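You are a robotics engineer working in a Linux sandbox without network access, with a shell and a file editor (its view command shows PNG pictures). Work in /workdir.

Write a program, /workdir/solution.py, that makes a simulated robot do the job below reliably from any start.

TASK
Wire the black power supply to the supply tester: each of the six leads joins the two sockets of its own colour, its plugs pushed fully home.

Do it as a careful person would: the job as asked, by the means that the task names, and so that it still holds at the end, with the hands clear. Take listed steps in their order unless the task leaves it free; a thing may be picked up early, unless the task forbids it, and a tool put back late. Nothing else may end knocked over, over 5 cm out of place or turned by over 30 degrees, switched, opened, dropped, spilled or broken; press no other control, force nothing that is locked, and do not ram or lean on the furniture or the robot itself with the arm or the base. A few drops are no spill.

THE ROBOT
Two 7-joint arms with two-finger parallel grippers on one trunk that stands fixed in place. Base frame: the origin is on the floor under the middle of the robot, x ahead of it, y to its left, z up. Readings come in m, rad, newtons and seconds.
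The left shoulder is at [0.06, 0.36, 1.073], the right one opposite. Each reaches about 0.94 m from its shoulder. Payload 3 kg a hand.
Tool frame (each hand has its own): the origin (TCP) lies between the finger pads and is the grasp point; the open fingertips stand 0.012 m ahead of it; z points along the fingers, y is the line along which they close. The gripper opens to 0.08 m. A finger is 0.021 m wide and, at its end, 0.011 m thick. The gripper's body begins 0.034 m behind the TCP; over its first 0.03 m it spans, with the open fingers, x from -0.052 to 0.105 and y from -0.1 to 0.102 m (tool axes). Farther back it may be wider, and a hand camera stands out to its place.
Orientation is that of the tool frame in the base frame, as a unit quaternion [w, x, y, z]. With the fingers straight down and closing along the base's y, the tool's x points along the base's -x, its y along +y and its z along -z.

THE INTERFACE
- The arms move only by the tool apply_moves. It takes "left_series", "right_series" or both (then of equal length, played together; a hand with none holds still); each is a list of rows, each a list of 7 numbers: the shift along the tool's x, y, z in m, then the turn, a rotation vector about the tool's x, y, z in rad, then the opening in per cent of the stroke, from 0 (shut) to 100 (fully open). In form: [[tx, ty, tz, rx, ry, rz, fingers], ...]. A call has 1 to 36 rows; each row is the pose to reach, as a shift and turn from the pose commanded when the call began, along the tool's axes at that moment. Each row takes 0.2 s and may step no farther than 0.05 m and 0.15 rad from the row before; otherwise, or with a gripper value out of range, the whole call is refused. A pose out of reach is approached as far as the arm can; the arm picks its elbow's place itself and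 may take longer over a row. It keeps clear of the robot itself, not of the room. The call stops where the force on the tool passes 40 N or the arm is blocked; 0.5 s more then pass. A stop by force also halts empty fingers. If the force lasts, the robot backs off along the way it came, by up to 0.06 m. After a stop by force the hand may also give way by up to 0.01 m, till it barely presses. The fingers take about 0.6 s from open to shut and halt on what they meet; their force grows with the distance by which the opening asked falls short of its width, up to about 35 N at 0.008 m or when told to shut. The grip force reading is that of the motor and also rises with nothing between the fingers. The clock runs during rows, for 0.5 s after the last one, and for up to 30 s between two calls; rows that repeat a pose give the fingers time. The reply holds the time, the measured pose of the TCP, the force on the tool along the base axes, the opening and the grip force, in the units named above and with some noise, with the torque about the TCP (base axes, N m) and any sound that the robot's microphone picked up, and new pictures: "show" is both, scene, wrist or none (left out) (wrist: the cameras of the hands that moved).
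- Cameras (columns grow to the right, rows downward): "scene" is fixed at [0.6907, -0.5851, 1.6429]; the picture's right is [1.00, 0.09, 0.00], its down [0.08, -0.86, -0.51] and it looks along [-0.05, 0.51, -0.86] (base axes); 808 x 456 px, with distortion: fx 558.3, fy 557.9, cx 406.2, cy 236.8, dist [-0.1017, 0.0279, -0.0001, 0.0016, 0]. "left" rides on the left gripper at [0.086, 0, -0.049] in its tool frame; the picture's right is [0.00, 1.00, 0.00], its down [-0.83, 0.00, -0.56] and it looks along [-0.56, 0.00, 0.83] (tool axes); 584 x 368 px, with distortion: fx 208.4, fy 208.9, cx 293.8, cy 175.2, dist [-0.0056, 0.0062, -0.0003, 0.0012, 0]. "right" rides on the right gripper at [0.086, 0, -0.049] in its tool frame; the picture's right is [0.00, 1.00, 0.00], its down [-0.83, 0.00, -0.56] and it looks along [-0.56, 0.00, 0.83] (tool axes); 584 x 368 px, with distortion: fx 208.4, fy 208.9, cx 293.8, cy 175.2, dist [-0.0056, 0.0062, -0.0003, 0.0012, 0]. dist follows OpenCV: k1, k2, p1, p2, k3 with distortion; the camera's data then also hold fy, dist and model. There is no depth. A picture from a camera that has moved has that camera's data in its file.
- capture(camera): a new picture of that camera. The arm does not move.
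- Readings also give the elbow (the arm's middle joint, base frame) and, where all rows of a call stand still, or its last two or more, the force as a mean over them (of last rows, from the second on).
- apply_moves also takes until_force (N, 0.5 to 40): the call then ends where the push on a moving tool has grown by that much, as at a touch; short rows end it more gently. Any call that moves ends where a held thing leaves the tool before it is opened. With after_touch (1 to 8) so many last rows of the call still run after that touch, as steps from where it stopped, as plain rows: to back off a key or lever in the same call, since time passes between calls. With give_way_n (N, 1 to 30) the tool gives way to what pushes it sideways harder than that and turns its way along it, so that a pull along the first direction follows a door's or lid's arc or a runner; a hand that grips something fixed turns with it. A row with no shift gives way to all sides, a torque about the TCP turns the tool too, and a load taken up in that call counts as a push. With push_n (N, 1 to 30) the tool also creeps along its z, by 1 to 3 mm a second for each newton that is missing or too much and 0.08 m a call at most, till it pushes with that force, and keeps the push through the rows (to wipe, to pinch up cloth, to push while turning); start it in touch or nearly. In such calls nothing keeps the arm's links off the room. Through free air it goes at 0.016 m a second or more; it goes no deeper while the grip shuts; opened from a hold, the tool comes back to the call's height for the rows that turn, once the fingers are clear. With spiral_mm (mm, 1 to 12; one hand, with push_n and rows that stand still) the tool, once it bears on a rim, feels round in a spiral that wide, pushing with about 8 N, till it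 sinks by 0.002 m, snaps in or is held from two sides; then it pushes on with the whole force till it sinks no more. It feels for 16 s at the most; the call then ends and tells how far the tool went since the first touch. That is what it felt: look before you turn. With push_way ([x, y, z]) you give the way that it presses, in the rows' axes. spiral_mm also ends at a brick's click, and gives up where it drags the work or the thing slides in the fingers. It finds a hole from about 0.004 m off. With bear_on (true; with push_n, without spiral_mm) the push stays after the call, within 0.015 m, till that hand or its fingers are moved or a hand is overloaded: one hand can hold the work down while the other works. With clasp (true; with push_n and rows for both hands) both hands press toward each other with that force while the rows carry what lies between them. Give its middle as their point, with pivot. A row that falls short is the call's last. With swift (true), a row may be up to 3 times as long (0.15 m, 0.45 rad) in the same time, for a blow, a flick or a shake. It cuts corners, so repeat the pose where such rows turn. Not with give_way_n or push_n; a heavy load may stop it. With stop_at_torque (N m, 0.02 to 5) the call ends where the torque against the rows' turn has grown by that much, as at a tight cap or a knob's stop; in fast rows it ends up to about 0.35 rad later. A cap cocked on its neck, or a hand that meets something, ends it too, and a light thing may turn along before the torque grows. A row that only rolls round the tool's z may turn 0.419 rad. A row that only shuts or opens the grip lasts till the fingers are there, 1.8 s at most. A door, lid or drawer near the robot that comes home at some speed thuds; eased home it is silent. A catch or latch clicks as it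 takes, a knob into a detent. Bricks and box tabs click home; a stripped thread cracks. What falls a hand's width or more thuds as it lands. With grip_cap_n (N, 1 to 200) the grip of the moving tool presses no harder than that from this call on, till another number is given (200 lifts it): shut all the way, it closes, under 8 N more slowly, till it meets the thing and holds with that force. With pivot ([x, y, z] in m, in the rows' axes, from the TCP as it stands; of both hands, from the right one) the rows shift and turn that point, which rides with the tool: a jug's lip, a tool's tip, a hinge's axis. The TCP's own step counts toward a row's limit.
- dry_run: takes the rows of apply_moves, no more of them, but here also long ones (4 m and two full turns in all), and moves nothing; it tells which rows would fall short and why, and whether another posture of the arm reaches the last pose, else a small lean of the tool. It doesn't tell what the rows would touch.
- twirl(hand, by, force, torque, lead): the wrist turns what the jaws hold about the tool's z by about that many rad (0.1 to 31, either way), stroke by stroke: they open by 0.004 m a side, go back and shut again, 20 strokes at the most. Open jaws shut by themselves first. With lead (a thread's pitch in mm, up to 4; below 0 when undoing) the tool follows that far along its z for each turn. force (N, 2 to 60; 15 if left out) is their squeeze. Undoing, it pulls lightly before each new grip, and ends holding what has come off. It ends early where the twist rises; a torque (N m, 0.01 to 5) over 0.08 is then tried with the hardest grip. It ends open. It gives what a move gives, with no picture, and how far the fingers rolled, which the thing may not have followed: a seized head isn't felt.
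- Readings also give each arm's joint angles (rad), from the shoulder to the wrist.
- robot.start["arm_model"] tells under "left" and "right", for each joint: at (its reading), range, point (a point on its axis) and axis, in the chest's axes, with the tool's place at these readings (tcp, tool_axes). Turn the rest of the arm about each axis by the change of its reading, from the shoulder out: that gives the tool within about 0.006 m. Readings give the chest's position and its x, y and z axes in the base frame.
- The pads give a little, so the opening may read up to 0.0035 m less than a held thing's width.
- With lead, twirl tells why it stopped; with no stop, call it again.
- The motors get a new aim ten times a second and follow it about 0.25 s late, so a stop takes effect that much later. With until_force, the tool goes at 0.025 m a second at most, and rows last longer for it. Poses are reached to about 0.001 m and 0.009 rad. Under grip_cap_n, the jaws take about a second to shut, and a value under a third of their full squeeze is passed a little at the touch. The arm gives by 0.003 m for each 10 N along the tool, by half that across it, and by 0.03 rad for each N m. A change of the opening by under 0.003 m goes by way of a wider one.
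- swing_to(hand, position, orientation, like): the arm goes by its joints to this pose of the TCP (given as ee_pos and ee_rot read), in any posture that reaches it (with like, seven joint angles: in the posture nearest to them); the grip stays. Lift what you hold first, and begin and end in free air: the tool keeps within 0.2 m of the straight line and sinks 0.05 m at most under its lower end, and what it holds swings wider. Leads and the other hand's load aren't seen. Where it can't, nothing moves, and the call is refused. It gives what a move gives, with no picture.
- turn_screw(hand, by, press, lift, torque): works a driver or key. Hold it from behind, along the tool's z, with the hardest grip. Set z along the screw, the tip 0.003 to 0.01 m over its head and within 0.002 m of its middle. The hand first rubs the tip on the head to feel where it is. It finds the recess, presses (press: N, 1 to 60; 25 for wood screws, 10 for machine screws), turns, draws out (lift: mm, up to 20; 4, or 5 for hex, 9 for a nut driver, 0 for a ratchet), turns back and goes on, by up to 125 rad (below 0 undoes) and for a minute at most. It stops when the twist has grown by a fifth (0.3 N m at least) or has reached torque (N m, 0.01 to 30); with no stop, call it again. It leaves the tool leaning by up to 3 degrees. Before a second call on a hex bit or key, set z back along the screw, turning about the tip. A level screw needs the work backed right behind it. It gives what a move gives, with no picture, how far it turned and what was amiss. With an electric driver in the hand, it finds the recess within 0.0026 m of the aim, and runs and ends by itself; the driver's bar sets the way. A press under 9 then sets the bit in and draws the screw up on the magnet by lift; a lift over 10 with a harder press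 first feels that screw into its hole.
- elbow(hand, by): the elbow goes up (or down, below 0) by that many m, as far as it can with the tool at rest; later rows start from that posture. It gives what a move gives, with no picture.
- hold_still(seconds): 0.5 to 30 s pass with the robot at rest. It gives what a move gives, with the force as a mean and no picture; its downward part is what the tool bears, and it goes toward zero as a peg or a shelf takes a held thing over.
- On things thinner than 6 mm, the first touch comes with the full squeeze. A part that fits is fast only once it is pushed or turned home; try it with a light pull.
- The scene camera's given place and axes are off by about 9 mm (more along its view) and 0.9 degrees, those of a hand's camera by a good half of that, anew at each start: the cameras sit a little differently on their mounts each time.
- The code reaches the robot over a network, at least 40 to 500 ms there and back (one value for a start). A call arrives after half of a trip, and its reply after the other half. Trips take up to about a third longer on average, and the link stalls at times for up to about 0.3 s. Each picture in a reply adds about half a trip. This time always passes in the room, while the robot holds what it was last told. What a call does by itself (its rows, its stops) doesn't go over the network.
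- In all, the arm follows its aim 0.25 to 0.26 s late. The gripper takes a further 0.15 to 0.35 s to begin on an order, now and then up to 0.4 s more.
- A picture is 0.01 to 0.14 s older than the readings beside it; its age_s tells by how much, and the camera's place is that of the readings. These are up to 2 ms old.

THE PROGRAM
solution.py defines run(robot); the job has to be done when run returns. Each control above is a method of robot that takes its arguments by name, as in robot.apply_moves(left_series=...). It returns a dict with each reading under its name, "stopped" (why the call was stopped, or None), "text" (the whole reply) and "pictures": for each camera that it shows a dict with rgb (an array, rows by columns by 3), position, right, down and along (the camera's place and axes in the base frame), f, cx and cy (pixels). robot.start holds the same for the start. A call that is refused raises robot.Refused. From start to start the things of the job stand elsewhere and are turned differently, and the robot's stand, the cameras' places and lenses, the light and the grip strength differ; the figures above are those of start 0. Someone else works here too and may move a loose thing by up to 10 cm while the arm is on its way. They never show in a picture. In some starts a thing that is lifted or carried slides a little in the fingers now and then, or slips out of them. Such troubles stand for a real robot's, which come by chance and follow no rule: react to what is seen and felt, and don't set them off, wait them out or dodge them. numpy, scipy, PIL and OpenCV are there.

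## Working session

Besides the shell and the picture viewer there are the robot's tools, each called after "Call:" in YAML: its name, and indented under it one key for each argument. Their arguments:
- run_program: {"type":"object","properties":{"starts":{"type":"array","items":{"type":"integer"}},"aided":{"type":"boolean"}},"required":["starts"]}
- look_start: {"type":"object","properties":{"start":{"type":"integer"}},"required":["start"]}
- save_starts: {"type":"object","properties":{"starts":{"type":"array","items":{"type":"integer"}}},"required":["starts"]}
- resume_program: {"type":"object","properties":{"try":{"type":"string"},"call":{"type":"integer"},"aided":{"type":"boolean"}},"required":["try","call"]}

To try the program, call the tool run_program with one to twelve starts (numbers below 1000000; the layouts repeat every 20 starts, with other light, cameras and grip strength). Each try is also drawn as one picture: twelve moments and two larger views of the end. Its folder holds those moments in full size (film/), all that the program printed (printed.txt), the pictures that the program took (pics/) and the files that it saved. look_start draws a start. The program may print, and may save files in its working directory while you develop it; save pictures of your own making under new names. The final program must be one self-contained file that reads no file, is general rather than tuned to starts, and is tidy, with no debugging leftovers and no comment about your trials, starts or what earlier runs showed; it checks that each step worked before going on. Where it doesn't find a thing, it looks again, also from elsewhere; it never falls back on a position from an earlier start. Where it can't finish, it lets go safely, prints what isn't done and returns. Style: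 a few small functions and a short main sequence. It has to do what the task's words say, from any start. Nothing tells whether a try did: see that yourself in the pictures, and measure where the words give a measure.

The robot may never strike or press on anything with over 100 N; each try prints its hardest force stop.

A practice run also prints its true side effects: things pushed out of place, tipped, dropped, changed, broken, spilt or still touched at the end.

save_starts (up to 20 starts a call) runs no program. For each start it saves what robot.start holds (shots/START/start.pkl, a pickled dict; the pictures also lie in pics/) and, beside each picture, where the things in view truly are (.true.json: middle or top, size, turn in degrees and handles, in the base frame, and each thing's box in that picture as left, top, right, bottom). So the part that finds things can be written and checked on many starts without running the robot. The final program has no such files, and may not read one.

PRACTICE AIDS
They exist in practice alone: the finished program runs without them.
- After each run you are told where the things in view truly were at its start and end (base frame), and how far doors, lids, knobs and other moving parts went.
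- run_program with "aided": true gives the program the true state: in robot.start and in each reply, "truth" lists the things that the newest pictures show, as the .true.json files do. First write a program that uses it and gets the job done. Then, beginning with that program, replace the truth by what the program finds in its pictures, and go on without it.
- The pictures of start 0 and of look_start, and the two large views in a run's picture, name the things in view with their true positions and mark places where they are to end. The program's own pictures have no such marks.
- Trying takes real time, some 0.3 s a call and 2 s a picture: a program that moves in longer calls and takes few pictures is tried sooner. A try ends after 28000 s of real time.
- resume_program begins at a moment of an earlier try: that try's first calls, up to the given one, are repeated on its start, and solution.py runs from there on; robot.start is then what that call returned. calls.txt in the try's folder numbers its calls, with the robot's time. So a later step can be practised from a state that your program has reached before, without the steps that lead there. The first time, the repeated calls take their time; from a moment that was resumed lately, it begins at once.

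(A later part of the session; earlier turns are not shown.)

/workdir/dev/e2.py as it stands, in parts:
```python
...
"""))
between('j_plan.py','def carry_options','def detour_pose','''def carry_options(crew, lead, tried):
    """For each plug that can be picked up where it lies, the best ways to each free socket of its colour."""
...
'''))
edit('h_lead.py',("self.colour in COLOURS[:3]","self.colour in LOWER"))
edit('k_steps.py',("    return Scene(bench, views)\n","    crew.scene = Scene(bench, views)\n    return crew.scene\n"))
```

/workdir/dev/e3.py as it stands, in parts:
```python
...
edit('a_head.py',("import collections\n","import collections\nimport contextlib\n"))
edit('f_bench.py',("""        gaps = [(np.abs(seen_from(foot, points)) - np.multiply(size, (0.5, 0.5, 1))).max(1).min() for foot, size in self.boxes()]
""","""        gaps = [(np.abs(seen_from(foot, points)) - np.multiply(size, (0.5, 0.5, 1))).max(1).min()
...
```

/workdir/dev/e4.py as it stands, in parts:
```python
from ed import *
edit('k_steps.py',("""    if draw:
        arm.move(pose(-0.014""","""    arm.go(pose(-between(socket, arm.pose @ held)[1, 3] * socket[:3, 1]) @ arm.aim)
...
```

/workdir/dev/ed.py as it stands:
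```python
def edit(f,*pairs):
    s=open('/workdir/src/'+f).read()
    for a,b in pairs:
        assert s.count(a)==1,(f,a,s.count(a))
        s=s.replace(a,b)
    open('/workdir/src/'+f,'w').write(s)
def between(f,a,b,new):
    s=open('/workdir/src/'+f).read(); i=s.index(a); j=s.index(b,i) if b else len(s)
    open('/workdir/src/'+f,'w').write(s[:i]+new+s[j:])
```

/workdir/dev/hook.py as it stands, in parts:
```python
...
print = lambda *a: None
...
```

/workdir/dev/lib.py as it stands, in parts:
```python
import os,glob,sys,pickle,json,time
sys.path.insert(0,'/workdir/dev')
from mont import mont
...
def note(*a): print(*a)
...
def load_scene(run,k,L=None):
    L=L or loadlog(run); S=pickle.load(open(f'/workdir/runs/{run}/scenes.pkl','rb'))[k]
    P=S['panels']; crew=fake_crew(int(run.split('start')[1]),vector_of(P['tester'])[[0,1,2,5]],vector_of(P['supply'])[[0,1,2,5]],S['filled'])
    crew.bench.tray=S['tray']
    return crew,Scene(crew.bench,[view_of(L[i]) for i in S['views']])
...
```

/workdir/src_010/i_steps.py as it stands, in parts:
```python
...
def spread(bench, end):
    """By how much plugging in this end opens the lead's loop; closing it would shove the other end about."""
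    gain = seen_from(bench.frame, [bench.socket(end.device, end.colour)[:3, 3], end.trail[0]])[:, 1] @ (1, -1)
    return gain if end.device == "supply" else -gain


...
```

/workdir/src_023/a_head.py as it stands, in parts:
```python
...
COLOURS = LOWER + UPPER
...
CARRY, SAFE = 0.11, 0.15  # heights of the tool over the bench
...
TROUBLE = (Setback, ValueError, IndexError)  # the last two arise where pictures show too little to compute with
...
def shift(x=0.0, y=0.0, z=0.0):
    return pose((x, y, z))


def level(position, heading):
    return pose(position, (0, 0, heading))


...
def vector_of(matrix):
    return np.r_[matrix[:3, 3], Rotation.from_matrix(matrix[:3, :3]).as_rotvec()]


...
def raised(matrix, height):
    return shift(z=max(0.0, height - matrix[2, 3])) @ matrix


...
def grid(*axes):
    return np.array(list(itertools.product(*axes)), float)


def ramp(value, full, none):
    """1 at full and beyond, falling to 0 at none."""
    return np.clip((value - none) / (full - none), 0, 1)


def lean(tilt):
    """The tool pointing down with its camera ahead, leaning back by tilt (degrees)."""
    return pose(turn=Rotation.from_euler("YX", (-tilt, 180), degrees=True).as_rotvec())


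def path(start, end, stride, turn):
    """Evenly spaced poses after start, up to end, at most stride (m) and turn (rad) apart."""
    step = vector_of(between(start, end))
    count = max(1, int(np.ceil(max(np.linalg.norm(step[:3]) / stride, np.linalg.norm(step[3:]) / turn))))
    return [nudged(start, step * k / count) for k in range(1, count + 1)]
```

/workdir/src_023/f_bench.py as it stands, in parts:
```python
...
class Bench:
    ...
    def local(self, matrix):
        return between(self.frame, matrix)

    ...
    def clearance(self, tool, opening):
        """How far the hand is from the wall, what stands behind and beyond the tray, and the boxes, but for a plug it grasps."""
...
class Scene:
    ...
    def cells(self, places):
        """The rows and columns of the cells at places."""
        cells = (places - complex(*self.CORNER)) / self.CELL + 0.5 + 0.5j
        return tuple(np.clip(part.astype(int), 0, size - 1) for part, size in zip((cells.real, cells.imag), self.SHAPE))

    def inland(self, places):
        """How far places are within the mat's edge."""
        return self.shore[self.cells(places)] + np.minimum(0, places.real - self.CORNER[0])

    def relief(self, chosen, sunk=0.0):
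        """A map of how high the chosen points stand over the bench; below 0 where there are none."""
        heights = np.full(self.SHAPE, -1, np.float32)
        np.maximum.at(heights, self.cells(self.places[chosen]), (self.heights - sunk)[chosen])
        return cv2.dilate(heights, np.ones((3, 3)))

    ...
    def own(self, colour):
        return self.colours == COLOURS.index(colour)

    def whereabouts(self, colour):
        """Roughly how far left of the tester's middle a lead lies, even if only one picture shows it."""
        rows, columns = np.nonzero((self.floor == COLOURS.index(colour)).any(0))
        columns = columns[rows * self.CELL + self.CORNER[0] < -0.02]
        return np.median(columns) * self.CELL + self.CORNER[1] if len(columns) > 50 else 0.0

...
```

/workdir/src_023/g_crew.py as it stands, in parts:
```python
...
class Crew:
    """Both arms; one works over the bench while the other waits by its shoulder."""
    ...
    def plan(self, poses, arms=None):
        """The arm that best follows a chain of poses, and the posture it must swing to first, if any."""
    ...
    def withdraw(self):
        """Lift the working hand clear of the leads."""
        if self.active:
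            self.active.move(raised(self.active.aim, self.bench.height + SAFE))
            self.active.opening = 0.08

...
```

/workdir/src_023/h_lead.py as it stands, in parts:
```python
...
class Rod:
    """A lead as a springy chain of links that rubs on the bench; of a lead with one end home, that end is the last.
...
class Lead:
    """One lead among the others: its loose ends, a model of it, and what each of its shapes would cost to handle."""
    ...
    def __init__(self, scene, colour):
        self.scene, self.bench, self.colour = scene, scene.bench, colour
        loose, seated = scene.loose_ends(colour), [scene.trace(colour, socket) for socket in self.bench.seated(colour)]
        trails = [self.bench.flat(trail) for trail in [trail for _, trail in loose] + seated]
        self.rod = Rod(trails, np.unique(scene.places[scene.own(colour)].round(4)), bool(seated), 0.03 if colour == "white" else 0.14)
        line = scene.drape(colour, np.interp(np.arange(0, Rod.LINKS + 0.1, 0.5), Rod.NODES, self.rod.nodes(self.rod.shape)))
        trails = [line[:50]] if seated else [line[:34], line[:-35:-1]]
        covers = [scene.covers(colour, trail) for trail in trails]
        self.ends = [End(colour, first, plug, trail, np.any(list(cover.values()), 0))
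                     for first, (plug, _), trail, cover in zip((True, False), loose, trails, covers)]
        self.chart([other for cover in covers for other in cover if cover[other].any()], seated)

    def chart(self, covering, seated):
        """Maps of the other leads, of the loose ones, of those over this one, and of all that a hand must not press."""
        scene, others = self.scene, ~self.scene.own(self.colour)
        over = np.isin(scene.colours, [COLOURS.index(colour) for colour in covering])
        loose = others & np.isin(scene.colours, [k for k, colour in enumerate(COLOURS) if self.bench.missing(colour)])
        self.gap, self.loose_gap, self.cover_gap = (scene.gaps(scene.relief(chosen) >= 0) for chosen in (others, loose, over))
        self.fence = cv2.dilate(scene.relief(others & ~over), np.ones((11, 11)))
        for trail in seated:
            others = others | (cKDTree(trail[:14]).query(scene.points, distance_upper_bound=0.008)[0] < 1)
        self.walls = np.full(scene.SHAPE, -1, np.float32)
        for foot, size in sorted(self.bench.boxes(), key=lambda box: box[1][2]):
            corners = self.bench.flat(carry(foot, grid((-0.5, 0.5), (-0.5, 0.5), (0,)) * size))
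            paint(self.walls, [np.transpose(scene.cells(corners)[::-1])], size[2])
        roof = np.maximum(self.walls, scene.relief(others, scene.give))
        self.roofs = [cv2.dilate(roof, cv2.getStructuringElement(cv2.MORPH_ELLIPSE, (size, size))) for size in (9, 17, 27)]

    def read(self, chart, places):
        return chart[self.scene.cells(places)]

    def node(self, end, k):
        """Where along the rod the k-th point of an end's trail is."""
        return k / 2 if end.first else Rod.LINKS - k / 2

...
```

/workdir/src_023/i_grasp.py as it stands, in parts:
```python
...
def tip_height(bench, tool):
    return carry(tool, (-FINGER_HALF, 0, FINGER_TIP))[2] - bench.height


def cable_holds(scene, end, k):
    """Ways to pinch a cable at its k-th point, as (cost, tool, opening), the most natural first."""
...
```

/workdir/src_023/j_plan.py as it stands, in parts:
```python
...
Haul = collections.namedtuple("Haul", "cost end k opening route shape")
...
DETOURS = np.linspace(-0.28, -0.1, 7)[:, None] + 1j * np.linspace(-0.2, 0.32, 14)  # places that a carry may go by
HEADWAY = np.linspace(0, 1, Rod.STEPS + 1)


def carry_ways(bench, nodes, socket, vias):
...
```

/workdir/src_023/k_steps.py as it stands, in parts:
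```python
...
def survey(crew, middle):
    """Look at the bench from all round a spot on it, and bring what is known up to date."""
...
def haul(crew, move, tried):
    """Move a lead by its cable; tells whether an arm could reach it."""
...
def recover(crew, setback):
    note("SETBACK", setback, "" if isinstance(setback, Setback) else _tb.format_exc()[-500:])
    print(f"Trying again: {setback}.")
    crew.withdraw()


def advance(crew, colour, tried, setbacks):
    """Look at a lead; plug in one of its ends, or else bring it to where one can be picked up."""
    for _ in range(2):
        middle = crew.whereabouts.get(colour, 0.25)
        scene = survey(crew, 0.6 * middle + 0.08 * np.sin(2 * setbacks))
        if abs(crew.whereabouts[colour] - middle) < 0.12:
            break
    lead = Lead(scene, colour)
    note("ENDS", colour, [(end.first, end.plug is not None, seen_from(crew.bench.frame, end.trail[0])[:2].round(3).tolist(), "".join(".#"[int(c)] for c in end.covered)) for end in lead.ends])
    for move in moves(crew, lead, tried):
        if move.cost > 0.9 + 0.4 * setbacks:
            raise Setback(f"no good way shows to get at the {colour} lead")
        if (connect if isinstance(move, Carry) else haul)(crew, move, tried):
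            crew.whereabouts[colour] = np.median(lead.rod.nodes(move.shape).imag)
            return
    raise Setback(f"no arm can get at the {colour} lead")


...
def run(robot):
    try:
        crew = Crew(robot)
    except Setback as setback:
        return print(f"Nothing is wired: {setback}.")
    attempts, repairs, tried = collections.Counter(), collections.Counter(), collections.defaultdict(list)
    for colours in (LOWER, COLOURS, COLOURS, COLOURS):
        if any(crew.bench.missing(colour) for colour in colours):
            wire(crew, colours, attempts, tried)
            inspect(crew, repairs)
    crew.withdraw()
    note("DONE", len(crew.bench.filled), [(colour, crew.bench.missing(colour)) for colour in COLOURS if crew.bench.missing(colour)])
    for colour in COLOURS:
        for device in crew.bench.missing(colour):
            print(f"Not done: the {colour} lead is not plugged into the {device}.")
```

View /workdir/v/a.png

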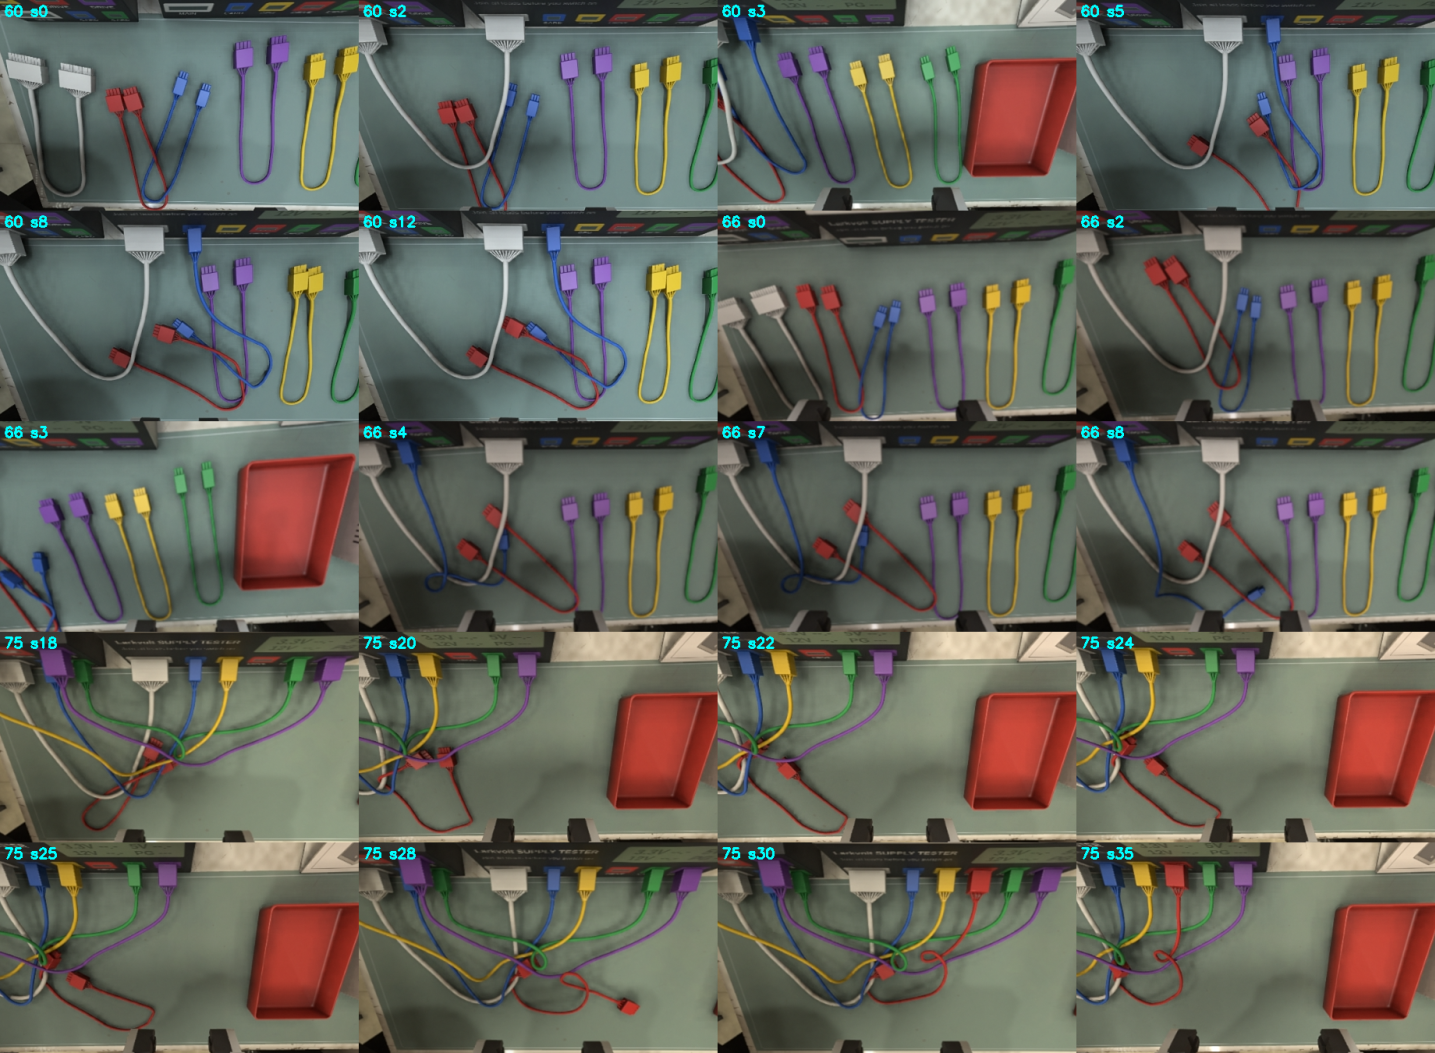

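```bash
cd /workdir; cat > /tmp/e.py <<'E'
import sys; sys.path.insert(0,'/workdir/dev')
from ed import *
edit('h_lead.py',('''        self.chart([other for cover in covers for other in cover if cover[other].any()], seated)

    def chart(self, covering, seated):''','''        self.covering = {other for cover in covers for other in cover if cover[other].any()}
        self.chart(seated)

    def chart(self, seated):'''),('for colour in covering])','for colour in self.covering])'))
edit('f_bench.py',('''    def whereabouts(self, colour):''','''    def touches_others(self, colour):
        return ((self.relief(self.own(colour)) >= 0) & (self.relief(~self.own(colour)) >= 0)).any()

    def whereabouts(self, colour):'''))
edit('j_plan.py',('''HEADWAY = np.linspace(0, 1, Rod.STEPS + 1)
''','''HEADWAY = np.linspace(0, 1, Rod.STEPS + 1)
ARC = ((0, 0), (0.005, 0.05), (0.04, 0.13), (0.1, 0.19), (0.14, 0.225), (0.14, 0.3))  # ahead and up, till a lead hangs from its fold
'''))
open('/workdir/src/j_plan.py','a').write('''
def berth(lead):
    """The pose of a lead's fold, facing its plugs; the clearest such pose nearby; and how crowded that is."""
    nodes = lead.rod.nodes(lead.rod.shape)
    fold = nodes[Rod.LINKS // 2:][:2].mean()
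    heading = np.angle(nodes[[1, -2]].mean() - fold)
    berths = grid((-0.3, -0.285), fold.imag + np.linspace(-0.15, 0.15, 31), np.linspace(-0.3, 0.3, 7))
    spots = (berths[:, :2] @ (1, 1j))[:, None] + np.exp(1j * (berths[:, 2:] - heading)) * (nodes - fold)
    costs = (ramp(lead.read(lead.gap, spots), 0.002, 0.04) ** 2 * np.where(Rod.IN_PLUG, 3, 1)).mean(1)
    costs += (lead.read(lead.roofs[2], spots) > 0.03).any(1) + ramp(lead.scene.inland(spots[:, Rod.IN_PLUG]).min(1), 0.02, 0.06)
    costs += 0.3 * np.abs(berths[:, 1] - fold.imag) + 0.05 * np.abs(berths[:, 2])
    x, y, turn = berths[np.argmin(costs)]
    return lead.bench.frame @ level((fold.real, fold.imag, 0), heading), lead.bench.frame @ level((x, y, 0), turn), costs.min()


def hoists(lead):
    """Hauls that lift a lead by its fold right off the others and lay it down clear of them."""
    start, goal, crowding = berth(lead)
    covered = np.concatenate([lead.node(end, np.flatnonzero(end.covered)) for end in lead.ends])
    for end, k in itertools.product(lead.ends, range(25, 32)):
        burden = 0.6 * ramp(np.abs(covered - lead.node(end, k)), 0, 10).max(initial=0) + 0.03 * (31 - k)
        for cost, tool, opening in itertools.islice(cable_holds(lead.scene, end, k), 4):
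            route = [base @ shift(ahead, 0, up) @ between(start, tool) for base, arc in ((start, ARC), (goal, ARC[::-1])) for ahead, up in arc]
            route[-1] = shift(z=0.003 - tip_height(lead.bench, route[-1])) @ route[-1]
            if all(lead.bench.clearance(point, 0.035) > 0.004 for point in route):
                yield Haul(cost + burden + crowding, end, k, opening, route, None)


def partings(scene, middle, hoisted):
    """The hoists that would part crossed leads round a spot on the bench, the cheapest first."""
    near = [colour for colour in COLOURS if abs(scene.whereabouts(colour) - middle) < 0.22 and scene.touches_others(colour)]
    leads = [Lead(scene, colour) for colour in near]
    crossed = {colour for lead in leads for other in lead.covering for colour in (lead.colour, other)} - {"white"}
    note("CROSSED", near, [(lead.colour, lead.covering, ["".join(".#"[int(c)] for c in end.covered) for end in lead.ends]) for lead in leads])
    options = [move for lead in leads if lead.colour in crossed and hoisted[lead.colour] < 2 for move in hoists(lead)]
    return sorted(options, key=lambda move: move.cost + 0.2 * hoisted[move.end.colour])[:20]

''')
edit('k_steps.py',('''def advance(crew, colour, tried, setbacks):''','''def spread(crew):
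    """Part the leads that lie across each other, while no lead hangs over the bench yet."""
    hoisted = collections.Counter()
    for middle in (-0.08, 0.17):
        for k in range(4):
            try:
                for move in partings(survey(crew, middle + 0.03 * np.sin(2 * k)), middle, hoisted):
                    if haul(crew, move, []):
                        hoisted[move.end.colour] += 1
                        break
                else:
                    break
            except TROUBLE as setback:
                recover(crew, setback)


def advance(crew, colour, tried, setbacks):'''),('''    attempts, repairs, tried = collections.Counter(), collections.Counter(), collections.defaultdict(list)
''','''    attempts, repairs, tried = collections.Counter(), collections.Counter(), collections.defaultdict(list)
    spread(crew)
'''))
E
python /tmp/e.py; tail -c 300 src/j_plan.py | cat -A | tail -4; grep -n "def load_scene" -A14 dev/lib.py; cat > dev/t62.py <<'E'
from lib import *
import lib
lib.note=lambda *a: print(*a) if a[0]=='CROSSED' else None
for a in sys.argv[1:]:
    run,k,mid=a.split(':'); crew,sc=load_scene(run,int(k)); t=time.time()
    opts=partings(sc,float(mid),collections.Counter()); print(a,len(opts),round(time.time()-t,1))
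    for m in opts[:3]:
        P=crew.plan([raised(m.route[0],sc.bench.height+CARRY)]+m.route)
        print('  ',m.end.colour,m.k,round(m.cost,2),vector_of(sc.bench.local(m.route[0]@lean(0)))[[0,1,5]].round(3),vector_of(sc.bench.local(m.route[-1]@lean(0)))[[0,1,5]].round(3),P and P[0].side)
E
cd dev; python t62.py 023_start60:0:0.17 023_start66:0:0.17 023_start75:0:0.17 023_start64:5:-0.08 023_start77:6:-0.08 023_start76:5:-0.08
```

```text
["".join(".#"[int(c)] for c in end.covered) for end in lead.ends]) for lead in leads])$
    options = [move for lead in leads if lead.colour in crossed and hoisted[lead.colour] < 2 for move in hoists(lead)]$
    return sorted(options, key=lambda move: move.cost + 0.2 * hoisted[move.end.colour])[:20]$
$
50:def load_scene(run,k,L=None):
51-    L=L or loadlog(run); S=pickle.load(open(f'/workdir/runs/{run}/scenes.pkl','rb'))[k]
52-    P=S['panels']; crew=fake_crew(int(run.split('start')[1]),vector_of(P['tester'])[[0,1,2,5]],vector_of(P['supply'])[[0,1,2,5]],S['filled'])
53-    crew.bench.tray=S['tray']
54-    return crew,Scene(crew.bench,[view_of(L[i]) for i in S['views']])
55-def plan_note(*a): pass
56-def draw_rod(im,z,col,k=1000,th=1):
57-    cv2.polylines(im,[np.c_[(0.41-z.imag)*k,(0.13-z.real)*k].astype(np.int32)],False,col,th,cv2.LINE_AA)
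58-def draw_plan(crew,lead,move):
59-    b=crew.bench; rod=lead.rod
60-    tools=[(move.route[0],move.opening),(move.route[-1],.004)] if isinstance(move,Haul) else []
61-    im=draw_scene(lead.scene,[],[(e.colour,e.plug) for e in lead.ends if e.plug is not None],tools)
62-    cont=cv2.findContours(np.uint8(lead.scene.shore>0),cv2.RETR_EXTERNAL,cv2.CHAIN_APPROX_SIMPLE)[0]
63-    for c in cont: c=np.r_[c,c[:1]]; draw_rod(im,(c[:,0,1]+1j*c[:,0,0])*.002+complex(*Scene.CORNER),(70,110,90))
64-    draw_rod(im,rod.nodes(rod.shape),(0,255,255))
CROSSED ['blue', 'purple', 'red'] [('blue', {'red'}, ['..................................', '..................##..............']), ('purple', set(), ['..................................', '..................................']), ('red', {'blue'}, ['..................................', '........................##........'])]
023_start60:0:0.17 20 9.3
   blue 30 0.32 [-0.293  0.177  1.517] [-0.298  0.087  1.889] left
   blue 30 0.33 [-0.293  0.177 -1.625] [-0.298  0.087 -1.253] left
   blue 29 0.33 [-0.293  0.173  1.821] [-0.296  0.084  2.174] right
CROSSED ['white', 'blue', 'purple'] [('white', set(), ['..................................', '..................................']), ('blue', {'red'}, ['..................................', '.........................#........']), ('purple', set(), ['..................................', '..................................'])]
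023_start66:0:0.17 20 6.5
   blue 25 0.45 [-0.271  0.109 -0.165] [-0.243  0.061  0.127] left
   blue 25 0.45 [-0.269  0.109 -0.164] [-0.242  0.061  0.126] left
   blue 25 0.45 [-0.272  0.109 -0.166] [-0.245  0.06   0.128] left
CROSSED ['white', 'purple', 'red'] [('white', {'red'}, ['.................##...............', '..................................']), ('purple', set(), ['..................................', '..................................']), ('red', {'white'}, ['....................##............', '..................................'])]
023_start75:0:0.17 20 6.7
   red 25 0.59 [-0.3    0.185 -0.332] [-0.268  0.167 -0.24 ] left
   red 25 0.59 [-0.298  0.184 -0.328] [-0.266  0.167 -0.238] left
   red 25 0.59 [-0.301  0.185 -0.333] [-0.269  0.168 -0.241] left
CROSSED ['blue', 'green', 'yellow', 'red'] [('blue', set(), []), ('green', {'yellow'}, ['................###...............', '..#.#..........##.................']), ('yellow', {'green'}, ['.............................##...', '................................##']), ('red', {'white', 'blue'}, ['.........#####....................', '...........#####..................'])]
Traceback (most recent call last):
  File "/workdir/dev/t62.py", line 6, in <module>
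    opts=partings(sc,float(mid),collections.Counter()); print(a,len(opts),round(time.time()-t,1))
  File "sol", line 1615, in partings
  File "sol", line 1599, in hoists
ValueError: need at least one array to concatenate
```

```bash
cd /workdir; cat > /tmp/e.py <<'E'
import sys; sys.path.insert(0,'/workdir/dev')
from ed import *
edit('f_bench.py',('''    def touches_others(self, colour):
        return ((self.relief(self.own(colour)) >= 0) & (self.relief(~self.own(colour)) >= 0)).any()
''','''    def contacts(self, colour):
        """The places where a lead touches or crosses others."""
        own = self.own(colour)
        return self.places[own][self.relief(~own)[self.cells(self.places[own])] >= 0]
'''))
edit('j_plan.py',('''    near = [colour for colour in COLOURS if abs(scene.whereabouts(colour) - middle) < 0.22 and scene.touches_others(colour)]
''','''    near = [colour for colour in COLOURS if (np.abs(scene.contacts(colour).imag - middle) < 0.18).sum() > 3]
'''))
E
python /tmp/e.py; cd dev; sed -i 's/crew,sc=load_scene(run,int(k)); t=time.time()/crew,sc=load_scene(run,int(k)); t=time.time(); sc.contacts=lambda c,f=sc.contacts: f(c)[:0] if sc.bench.seated(c) or sc.bench.filled and c=="red" else f(c)/' t62.py; python t62.py 023_start66:0:0.17 023_start64:5:-0.08 023_start77:6:-0.08 023_start76:5:-0.08 023_start65:5:-0.08 | cut -c1-420
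cat > x_spread.py <<'E'

def run(robot):
    crew = Crew(robot)
    spread(crew)
    survey(crew, 0.05)
    crew.withdraw()
    note('DONE', 0)
E
cd ..; dev/mk dev/x_spread.py
```

```text
CROSSED ['blue', 'purple'] [('blue', {'red'}, ['..................................', '.........................#........']), ('purple', set(), ['..................................', '..................................'])]
023_start66:0:0.17 20 4.3
   blue 25 0.45 [-0.271  0.109 -0.165] [-0.243  0.061  0.127] left
   blue 25 0.45 [-0.269  0.109 -0.164] [-0.242  0.061  0.126] left
   blue 25 0.45 [-0.272  0.109 -0.166] [-0.245  0.06   0.128] left
CROSSED ['green', 'yellow'] [('green', {'yellow'}, ['................###...............', '..#.#..........##.................']), ('yellow', {'green'}, ['.............................##...', '................................##'])]
023_start64:5:-0.08 20 10.8
   green 31 0.36 [-0.236 -0.268 -0.998] [-0.299 -0.198 -0.964] right
   green 31 0.36 [-0.236 -0.268 -0.998] [-0.299 -0.198 -0.964] right
   green 30 0.36 [-0.238 -0.263 -1.352] [-0.301 -0.193 -1.319] right
CROSSED [] []
023_start77:6:-0.08 0 0.0
CROSSED ['purple'] [('purple', {'yellow'}, ['................................##', '..............................#...'])]
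023_start76:5:-0.08 20 2.9
   purple 25 0.6 [-0.233 -0.045  0.484] [-0.267  0.015  0.085] left
   purple 25 0.6 [-0.232 -0.044  0.478] [-0.266  0.015  0.084] left
   purple 25 0.6 [-0.234 -0.046  0.486] [-0.269  0.015  0.085] left
CROSSED [] []
023_start65:5:-0.08 0 0.0
```

```bash
cd /workdir; ls; wc -l src/*.py; cat src/f_bench.py
```

```text
cache
dev
pics
runs
shots
solution.py
src
src_010
src_011
src_017
src_019
src_020
src_021
src_023
start0
v
   135 src/a_head.py
   142 src/b_arm.py
   160 src/c_view.py
   108 src/d_panel.py
   100 src/e_plug.py
   334 src/f_bench.py
   142 src/g_crew.py
   174 src/h_lead.py
    75 src/i_grasp.py
   249 src/j_plan.py
   341 src/k_steps.py
  1960 total
# ---------------------------------------------------------------- the bench

def box_mask(view, boxes):
    corners = grid((-0.5, 0.5), (-0.5, 0.5), (0, 1))
    shapes = [view.project(carry(foot, corners * size)) for foot, size in boxes]
    return grown(paint(np.zeros(view.labels.shape, np.uint8), shapes), 2)


class Bench:
    """What is known of the devices, the mat, the scrap tray and the plugs that are home."""

    SKIN = np.concatenate([grid(*(np.linspace(*ends, count) for ends, count in zip(box, counts)))
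                           for box, counts in zip(HAND, ((5, 21, 2), (4, 4, 2), (3, 4, 2)))] + [WRIST])

    def __init__(self, tester):
        self.panels, self.filled, self.tray, self.mat = dict(tester=tester), set(), [], False

    @property
    def frame(self):
        return self.panels["tester"]

    @property
    def height(self):
        return self.frame[2, 3]

    def local(self, matrix):
        return between(self.frame, matrix)

    def flat(self, points):
        """Places on the bench as complex numbers: x + iy in the tester's frame."""
        return seen_from(self.frame, points)[..., :2] @ (1, 1j)

    def socket(self, device, colour):
        return self.panels[device] @ socket_on(device, colour)

    def missing(self, colour):
        return [device for device in DEVICES if (device, colour) not in self.filled]

    def seated(self, colour):
        return [self.socket(device, colour) for device in DEVICES if (device, colour) in self.filled]

    def cases(self):
        """The devices and the tray, each as the pose of its foot and its size."""
        sizes = [DEVICES[name]["size"] for name in self.panels]
        return [(panel @ shift(size[0] / 2), size) for panel, size in zip(self.panels.values(), sizes)] + self.tray

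    def boxes(self):
        """The cases and the seated plugs."""
        boxes = self.cases()
        for device, colour in self.filled:
            y, z = DEVICES[device]["sockets"][colour]
            boxes.append((self.panels[device] @ shift(-BODY / 2, y), (BODY, WIDTH[colour], z + THICK / 2)))
        return boxes

    def clearance(self, tool, opening):
        """How far the hand is from the wall, what stands behind and beyond the tray, and the boxes, but for a plug it grasps."""
        points = carry(tool, np.concatenate([self.SKIN] + finger_parts(opening)))
        x, y, z = seen_from(self.frame, points).T
        gaps = [(np.abs(seen_from(foot, points)) - np.multiply(size, (0.5, 0.5, 1))).max(1).min()
                for foot, size in self.boxes() if distance(foot @ shift(z=size[2]), tool) > 0.011]
        right = self.local(self.tray[0][0])[1, 3] - 0.085 if self.tray else -0.39
        return min(*gaps, (np.where(y < -0.26, 0.04, WALL) - x).min(), y.min() - right)

    def may_stand(self, device, panel):
        """Whether a push could have taken a device to a place."""
        others = [other for name, other in self.panels.items() if name != device]
        near = distance(panel, self.panels[device]) < 0.12 and abs(heading_of(between(self.panels[device], panel))) < 0.6
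        return near and all(distance(panel, other) > 0.2 for other in others)

    def track(self, view, device):
        """Follow a device that may have been pushed; tells whether the picture shows its panel."""
        panel, count = fit_panel(view, device, self.panels[device], self.filled)
        if count < 30:
            guess, score = search_panel(view, device, self.height)
            if score > 0.45 and self.may_stand(device, guess):
                panel, count = max((panel, count), fit_panel(view, device, guess, self.filled), key=lambda match: match[1])
        note("track", device, count, vector_of(between(self.panels[device], panel))[[0, 1, 5]])
        if count >= 16:
            self.panels[device] = panel
        return count >= 16

    def find_tray(self, view):
        """The tray is the one red thing that is far broader than a plug."""
        radius = 0.022 * view.scale(self.frame[:3, 3])
        broad = grown(~grown(~grown(view.mask("red"), 3), radius + 3), radius) & view.over_mat(0.05)
        spots = carry(self.frame, grid(np.linspace(-0.3, 0.1, 100), np.linspace(-0.5, 0.5, 250), (0,)))
        hits = [sample(broad.astype(np.uint8), view.project(spots + (0, 0, z))) > 0 for z in (0.005, TRAY_HEIGHT)]
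        blobs = ndimage.label(np.all(hits, 0).reshape(100, 250))[0].ravel()
        spots = spots[blobs == 1 + np.argmax(np.bincount(blobs, minlength=2)[1:])]
        if len(spots) > 250:
            middle, size, turn = cv2.minAreaRect(np.float32(spots[:, :2]))
            if max(size) < 0.22 and (not self.tray or np.prod(size) > 0.8 * np.prod(self.tray[0][1][:2])):
                self.tray = [(level((*middle, self.height), np.radians(turn)), (*np.add(size, 0.008), TRAY_HEIGHT))]

    def evidence(self, view):
        """A picture's labels, HIDDEN wherever they tell nothing of the leads."""
        faces = [(panel, np.multiply(DEVICES[name]["size"], (0, 0.98, 0.8))) for name, panel in self.panels.items()]
        vague = (view.labels == BARE) & (grown(view.labels >= 0, 1) | box_mask(view, self.cases()))
        vague |= view.mask("white") & ~view.over_mat(0) & ~box_mask(view, faces)
        vague |= view.mask("red") & grown(box_mask(view, self.tray), 4)
        return np.where(vague, HIDDEN, view.labels).astype(np.int16)

    def loose_plugs(self, view, colour):
        """The plugs of a colour that a picture shows lying on the bench, each with how clearly (up to 2)."""
        ignore = box_mask(view, self.cases()) | ~view.over_mat(0.0 if colour == "white" else 0.03)
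        for socket in self.seated(colour):
            ignore |= grown(silhouette(view, colour, socket, slice(0, 3)), 2)
        found, plugs = find_plugs(view, colour, self.height, ignore, len(self.missing(colour))), []
        for k, (score, plug) in enumerate(found):
            twin = silhouette(view, colour, found[1 - k][1]) if len(found) > 1 else False
            plug, share = fit_plug(view, colour, plug, (0.003, 0.003, 0.0005, 0.03, 0.05, 0.1), twin)
            note("plug", colour, score, share, vector_of(self.local(plug)), truth_error(colour, plug))
            if score + share > 1.05:
                plugs.append((level((*plug[:2, 3], self.height + THICK / 2), heading_of(plug)), score + share))
        return plugs

    def check_seated(self, views, device):
        """Strike off every plug of a device whose place before its socket most pictures show to be bare."""
        for colour in (colour for colour in COLOURS if (device, colour) in self.filled):
            top = grid(np.linspace(0.003 - BODY, -0.008, 5), np.linspace(-0.3, 0.3, 5) * WIDTH[colour], (THICK / 2,))
            top = carry(self.socket(device, colour), top)
            labels = np.array([sample(view.labels, view.project(top), HIDDEN) for view in views])
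            if (labels == BARE).sum() > max(len(top), (labels == COLOURS.index(colour)).sum()):
                print(f"The {colour} plug has come out of the {device}.")
                note("GONE", device, colour)
                self.filled.remove((device, colour))


# ---------------------------------------------------------------- the leads in space

def pressed(tool, points, box):
    """How far a box of the hand, coming straight down to the tool's pose, would push each point down."""
    depths = (np.transpose(box)[:, None] - seen_from(tool, points)) / (1e-9 - tool[2, :3])
    enter, leave = depths.min(0).max(1), depths.max(0).min(1)
    return np.where(leave > enter, leave, 0.0)


def backwards(trail, count):
    """A trail from its far end, cut to a number of points or filled up to it with its last one."""
    return trail[np.minimum(np.arange(count), len(trail) - 1)[::-1]]


class Scene:
    """The leads as coloured points, carved out of several pictures, and the extent of the mat."""

    CELL, SHAPE, CORNER = 0.002, (250, 420), (-0.36, -0.42)

    def __init__(self, bench, views):
        self.bench, self.views, self.corner = bench, views, bench.frame @ shift(*self.CORNER)
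        bench.mat |= ~grown((self.layer([np.int16(view.mat) for view in views], 0) > 0).sum(0) < 3, 4)
        mat = np.maximum.accumulate(grown(paint(np.zeros(self.SHAPE, np.uint8), [np.argwhere(bench.mat)[:, ::-1]]), 4))
        self.shore = self.gaps(~mat) - self.gaps(mat)
        self.left_edge = np.flatnonzero(mat.any(0)).max() + 8
        images = [bench.evidence(view) for view in views]
        self.floor = self.layer(images, THICK / 2)[..., :self.left_edge]
        self.hull, colours = self.carve(images)
        best = self.likeliest(self.hull, colours, images)
        self.points, self.colours = self.hull[best], colours[best]
        self.places, self.heights = bench.flat(self.points), self.points[:, 2] - bench.height
        self.give = self.pliancy()

    def carve(self, images):
        """All points outside the devices that enough pictures show in one colour, and those colours."""
        found = []
        for z in np.arange(0, 0.12, self.CELL):
            votes = self.layer(images, z)[..., :self.left_edge]
            cells = np.argwhere((votes >= 0).sum(0) >= 3)
            votes = votes[:, cells[:, 0], cells[:, 1]]
            counts = (votes == np.arange(len(COLOURS))[:, None, None]).sum(1)
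            keep = counts.max(0) >= 3 + (votes == BARE).sum(0)
            found.append(np.c_[cells * self.CELL, np.full(len(cells), z), counts.argmax(0)][keep])
        found = np.concatenate(found)
        points = carry(self.corner, found[:, :3])
        solid = np.any([(np.abs(seen_from(foot, points)) < np.multiply(size, (0.5, 0.5, 1)) + (0.008, 0.006, 0)).all(1)
                        for foot, size in self.bench.cases()[:len(DEVICES)]], 0)
        return points[~solid], found[~solid, 3].astype(int)

    def likeliest(self, points, colours, images):
        """Which points are, in two pictures at least, the best explanation of their pixel."""
        spots, score = [view.project(points) for view in self.views], 0
        for view, image, pixels in zip(self.views, images, spots):
            unknown = 0.5 * (~grown(image == BARE, 1) | (view.labels == HIDDEN))
            cores = np.float32([np.where(image == k, 1.0, unknown) for k in range(len(COLOURS))])
            cores = ndimage.gaussian_filter(cores, (0, 1.2, 1.2))
            score += ndimage.map_coordinates(cores, (colours, *pixels.T[::-1]), order=1, cval=0.5) / len(images)
        score -= 5 * np.abs(points[:, 2] - self.bench.height - 0.008)
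        wins = 0
        for image, pixels in zip(images, spots):
            at = tuple(np.clip(np.rint(pixels).astype(int), 0, np.array(image.shape[::-1]) - 1).T[::-1])
            own, best = image[at] == colours, np.zeros(image.shape, np.float32)
            np.maximum.at(best, at, score * own)
            wins += own & (score > cv2.dilate(best, np.ones((2, 2)))[at] - 0.01)
        return wins >= 2

    def layer(self, images, z):
        return np.array([view.rectified(image, self.corner @ shift(z=z), self.CELL, self.SHAPE)
                         for view, image in zip(self.views, images)])

    def cells(self, places):
        """The rows and columns of the cells at places."""
        cells = (places - complex(*self.CORNER)) / self.CELL + 0.5 + 0.5j
        return tuple(np.clip(part.astype(int), 0, size - 1) for part, size in zip((cells.real, cells.imag), self.SHAPE))

    def inland(self, places):
        """How far places are within the mat's edge."""
        return self.shore[self.cells(places)] + np.minimum(0, places.real - self.CORNER[0])

    def relief(self, chosen, sunk=0.0):
        """A map of how high the chosen points stand over the bench; below 0 where there are none."""
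        heights = np.full(self.SHAPE, -1, np.float32)
        np.maximum.at(heights, self.cells(self.places[chosen]), (self.heights - sunk)[chosen])
        return cv2.dilate(heights, np.ones((3, 3)))

    def gaps(self, taken):
        """A map of how far it is to the nearest cell that is taken."""
        return np.minimum(1.0, cv2.distanceTransform(np.uint8(~taken), cv2.DIST_L2, 3) * self.CELL)

    def own(self, colour):
        return self.colours == COLOURS.index(colour)

    def contacts(self, colour):
        """The places where a lead touches or crosses others."""
        own = self.own(colour)
        return self.places[own][self.relief(~own)[self.cells(self.places[own])] >= 0]

    def whereabouts(self, colour):
        """Roughly how far left of the tester's middle a lead lies, even if only one picture shows it."""
        rows, columns = np.nonzero((self.floor == COLOURS.index(colour)).any(0))
        columns = columns[rows * self.CELL + self.CORNER[0] < -0.02]
        return np.median(columns) * self.CELL + self.CORNER[1] if len(columns) > 50 else 0.0

    def skew(self, device, colour):
        """How far to the left of its socket's axis the neck of a seated plug is; 0 if it is not seen."""
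        points = seen_from(self.bench.socket(device, colour), self.points[self.own(colour)])
        neck = (np.abs(points + (BODY + FAN + 0.003, 0, 0)) < (0.005, 0.016, 0.008)).all(1)
        return points[neck, 1].mean() if neck.sum() > 8 else 0.0

    def plugs(self, colour):
        """The plugs of a colour that lie flat on the bench."""
        points, plugs = self.points[self.own(colour)], []
        body = grid(np.linspace(0.002 - BODY, -0.002, 6), np.linspace(-0.4, 0.4, 5) * WIDTH[colour], (-0.004, 0, 0.004))
        for view in sorted(self.views, key=lambda view: distance(view.camera, pose(points.mean(0)))):
            for plug, clarity in self.bench.loose_plugs(view, colour):
                solid = (cKDTree(self.hull).query(carry(plug, body))[0] < 0.002).mean()
                note("  solid", solid)
                fresh = all(distance(plug, other) > 0.012 for other in plugs)
                if solid > 0.75 and fresh and (clarity > 1.55 or len(self.trace(colour, plug)) > 9):
                    plugs.append(plug)
            if len(plugs) >= len(self.bench.missing(colour)):
                break
        return plugs[:len(self.bench.missing(colour))]

    def trace(self, colour, start):
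        """Points STEP apart along a lead, from the nose of a plug for as far as it can be followed."""
        points = self.points[self.own(colour)]
        trail = list(carry(start, grid(NOSE - np.arange(0, PLUG, STEP), (0,), (0,))))
        tree, spot, way = cKDTree(points), trail[-1], -start[:3, 0]
        bends = grid(*[np.linspace(-0.8, 0.8, 9)] * 3)
        while len(trail) * STEP < LEAD:
            ways = way + bends - np.outer(bends @ way, way)
            ways /= np.linalg.norm(ways, axis=1, keepdims=True)
            gaps = tree.query(spot + np.arange(0.006, 0.03, 0.005)[:, None, None] * ways, distance_upper_bound=0.01)[0]
            evidence = np.exp(-(gaps / 0.003) ** 2).mean(0) - 0.5 * (1 - ways @ way)
            if evidence.max() < 0.15:
                break
            way = ways[np.argmax(evidence)]
            spot = spot + STEP * way
            offsets = points[tree.query_ball_point(spot, 0.006)] - spot
            if len(offsets):
                spot = spot + (offsets - np.outer(offsets @ way, way)).mean(0)
            trail.append(spot)
        return np.array(trail)

    def loose_ends(self, colour):
        """Each loose end of a lead as its plug, if that is seen lying flat, and the trail from its nose."""
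        bench, own = self.bench, self.own(colour)
        if own.sum() < 100:
            raise Setback(f"the {colour} lead is nowhere to be seen")
        plugs = self.plugs(colour)
        ends = [(plug, self.trace(colour, plug)) for plug in plugs]
        if len(plugs) == len(bench.missing(colour)):
            return ends
        for start in plugs + bench.seated(colour):
            return ends + [(None, backwards(self.trace(colour, start), int(LEAD / STEP) + 1))]
        bend = self.points[own][np.argsort(self.places[own].real)[:60]].mean(0)
        starts = [level(bend, heading_of(self.corner) + turn) @ shift(PLUG - NOSE) for turn in (-1.9, 1.9)]
        return [(None, backwards(self.trace(colour, start)[int(PLUG / STEP):], int(LEAD / STEP / 2) + 1)) for start in starts]

    def drape(self, colour, places):
        """The points of a lead that are nearest to a row of places; on the bench where none is seen."""
        own = self.own(colour)
        for _ in range(2):
            near = np.abs(places[:, None] - self.places[own]) < 0.0055
            way = np.exp(1j * np.angle(np.gradient(places)))
            places = places + 1j * way * ((near * (self.places[own] - places[:, None])).sum(1) / way).imag / np.maximum(1, near.sum(1))
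        heights = [np.median(self.heights[own][row]) if row.any() else CABLE[colour] / 2 for row in near]
        return carry(self.bench.frame, np.c_[places.real, places.imag, heights])

    def covers(self, colour, trail):
        """For each other lead, whether it passes over each point of a trail: higher up, or hiding it in the pictures."""
        cells, heights = self.cells(self.bench.flat(trail)), trail[:, 2] - self.bench.height
        ways = np.gradient(trail, axis=0)[:, None, None]
        spots = trail[:, None, None] + np.linspace(-0.4, 0.4, 4)[:, None, None] * ways + np.cross(ways, grid((0,), (0,), (-0.18, 0, 0.18)))
        labels = np.array([sample(view.labels, view.project(spots), HIDDEN) for view in self.views])
        instead = np.where((labels == COLOURS.index(colour)).any(-1), BARE, labels[..., 1])
        return {other: (self.relief(self.own(other))[cells] > heights + 0.005) | ((instead == k).sum(0).max(1) >= 2)
                for k, other in enumerate(COLOURS) if other != colour}

    def pliancy(self):
        """How far each point may be pressed down: plugs not at all, cables the less the nearer to a seated plug."""
        give = np.full(len(self.points), 0.025)
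        for colour, own in zip(COLOURS, map(self.own, COLOURS)):
            for socket in self.bench.seated(colour):
                lever = np.linalg.norm(self.points[own] - socket[:3, 3], axis=1)
                give[own] = np.minimum(give[own], np.clip(0.25 * lever - 0.005, 0.003, 0.025) * (0.4 if colour == "white" else 1))
            give[own] *= ~grown(~grown(self.relief(own) < 0.007, 3), 4)[self.cells(self.places[own])]
        return give

    def leeway(self, tool, chosen, firm=False, knee=KNEE):
        """How far to either side of the tool's middle the fingers come down clear of the chosen points, or of those that cannot give way."""
        near = chosen & (np.abs(self.points[:, :2] - tool[:2, 3]).max(1) < 0.08)
        depths = pressed(tool, self.points[near], ((-0.012, 0.012), (-0.06, 0.06), (-0.034, FINGER_TIP + 0.006)))
        _, y, z = seen_from(tool, self.points[near]).T
        gaps = np.abs(y) - np.maximum(0, knee * ramp(z, -0.024, -0.011) - self.give[near])
        met = depths > 1.2 * firm * self.give[near]
        return np.array([np.sort(np.r_[gaps[met & side], [0.06] * 4])[3] for side in (y > 0, y < 0)])

    def crushes(self, tool, wanted):
        """Whether the palm would press a cable further down than it can give."""
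        near = (np.abs(self.points[:, :2] - tool[:2, 3]).max(1) < 0.12) & ~wanted & (self.heights > 0.008) & (self.places.real < -0.03)
        give = np.maximum(0.003, np.minimum(self.give[near], self.heights[near] - 0.014))
        return (np.max([pressed(tool, self.points[near], box) for box in HAND], 0) > give).sum() > 6
```

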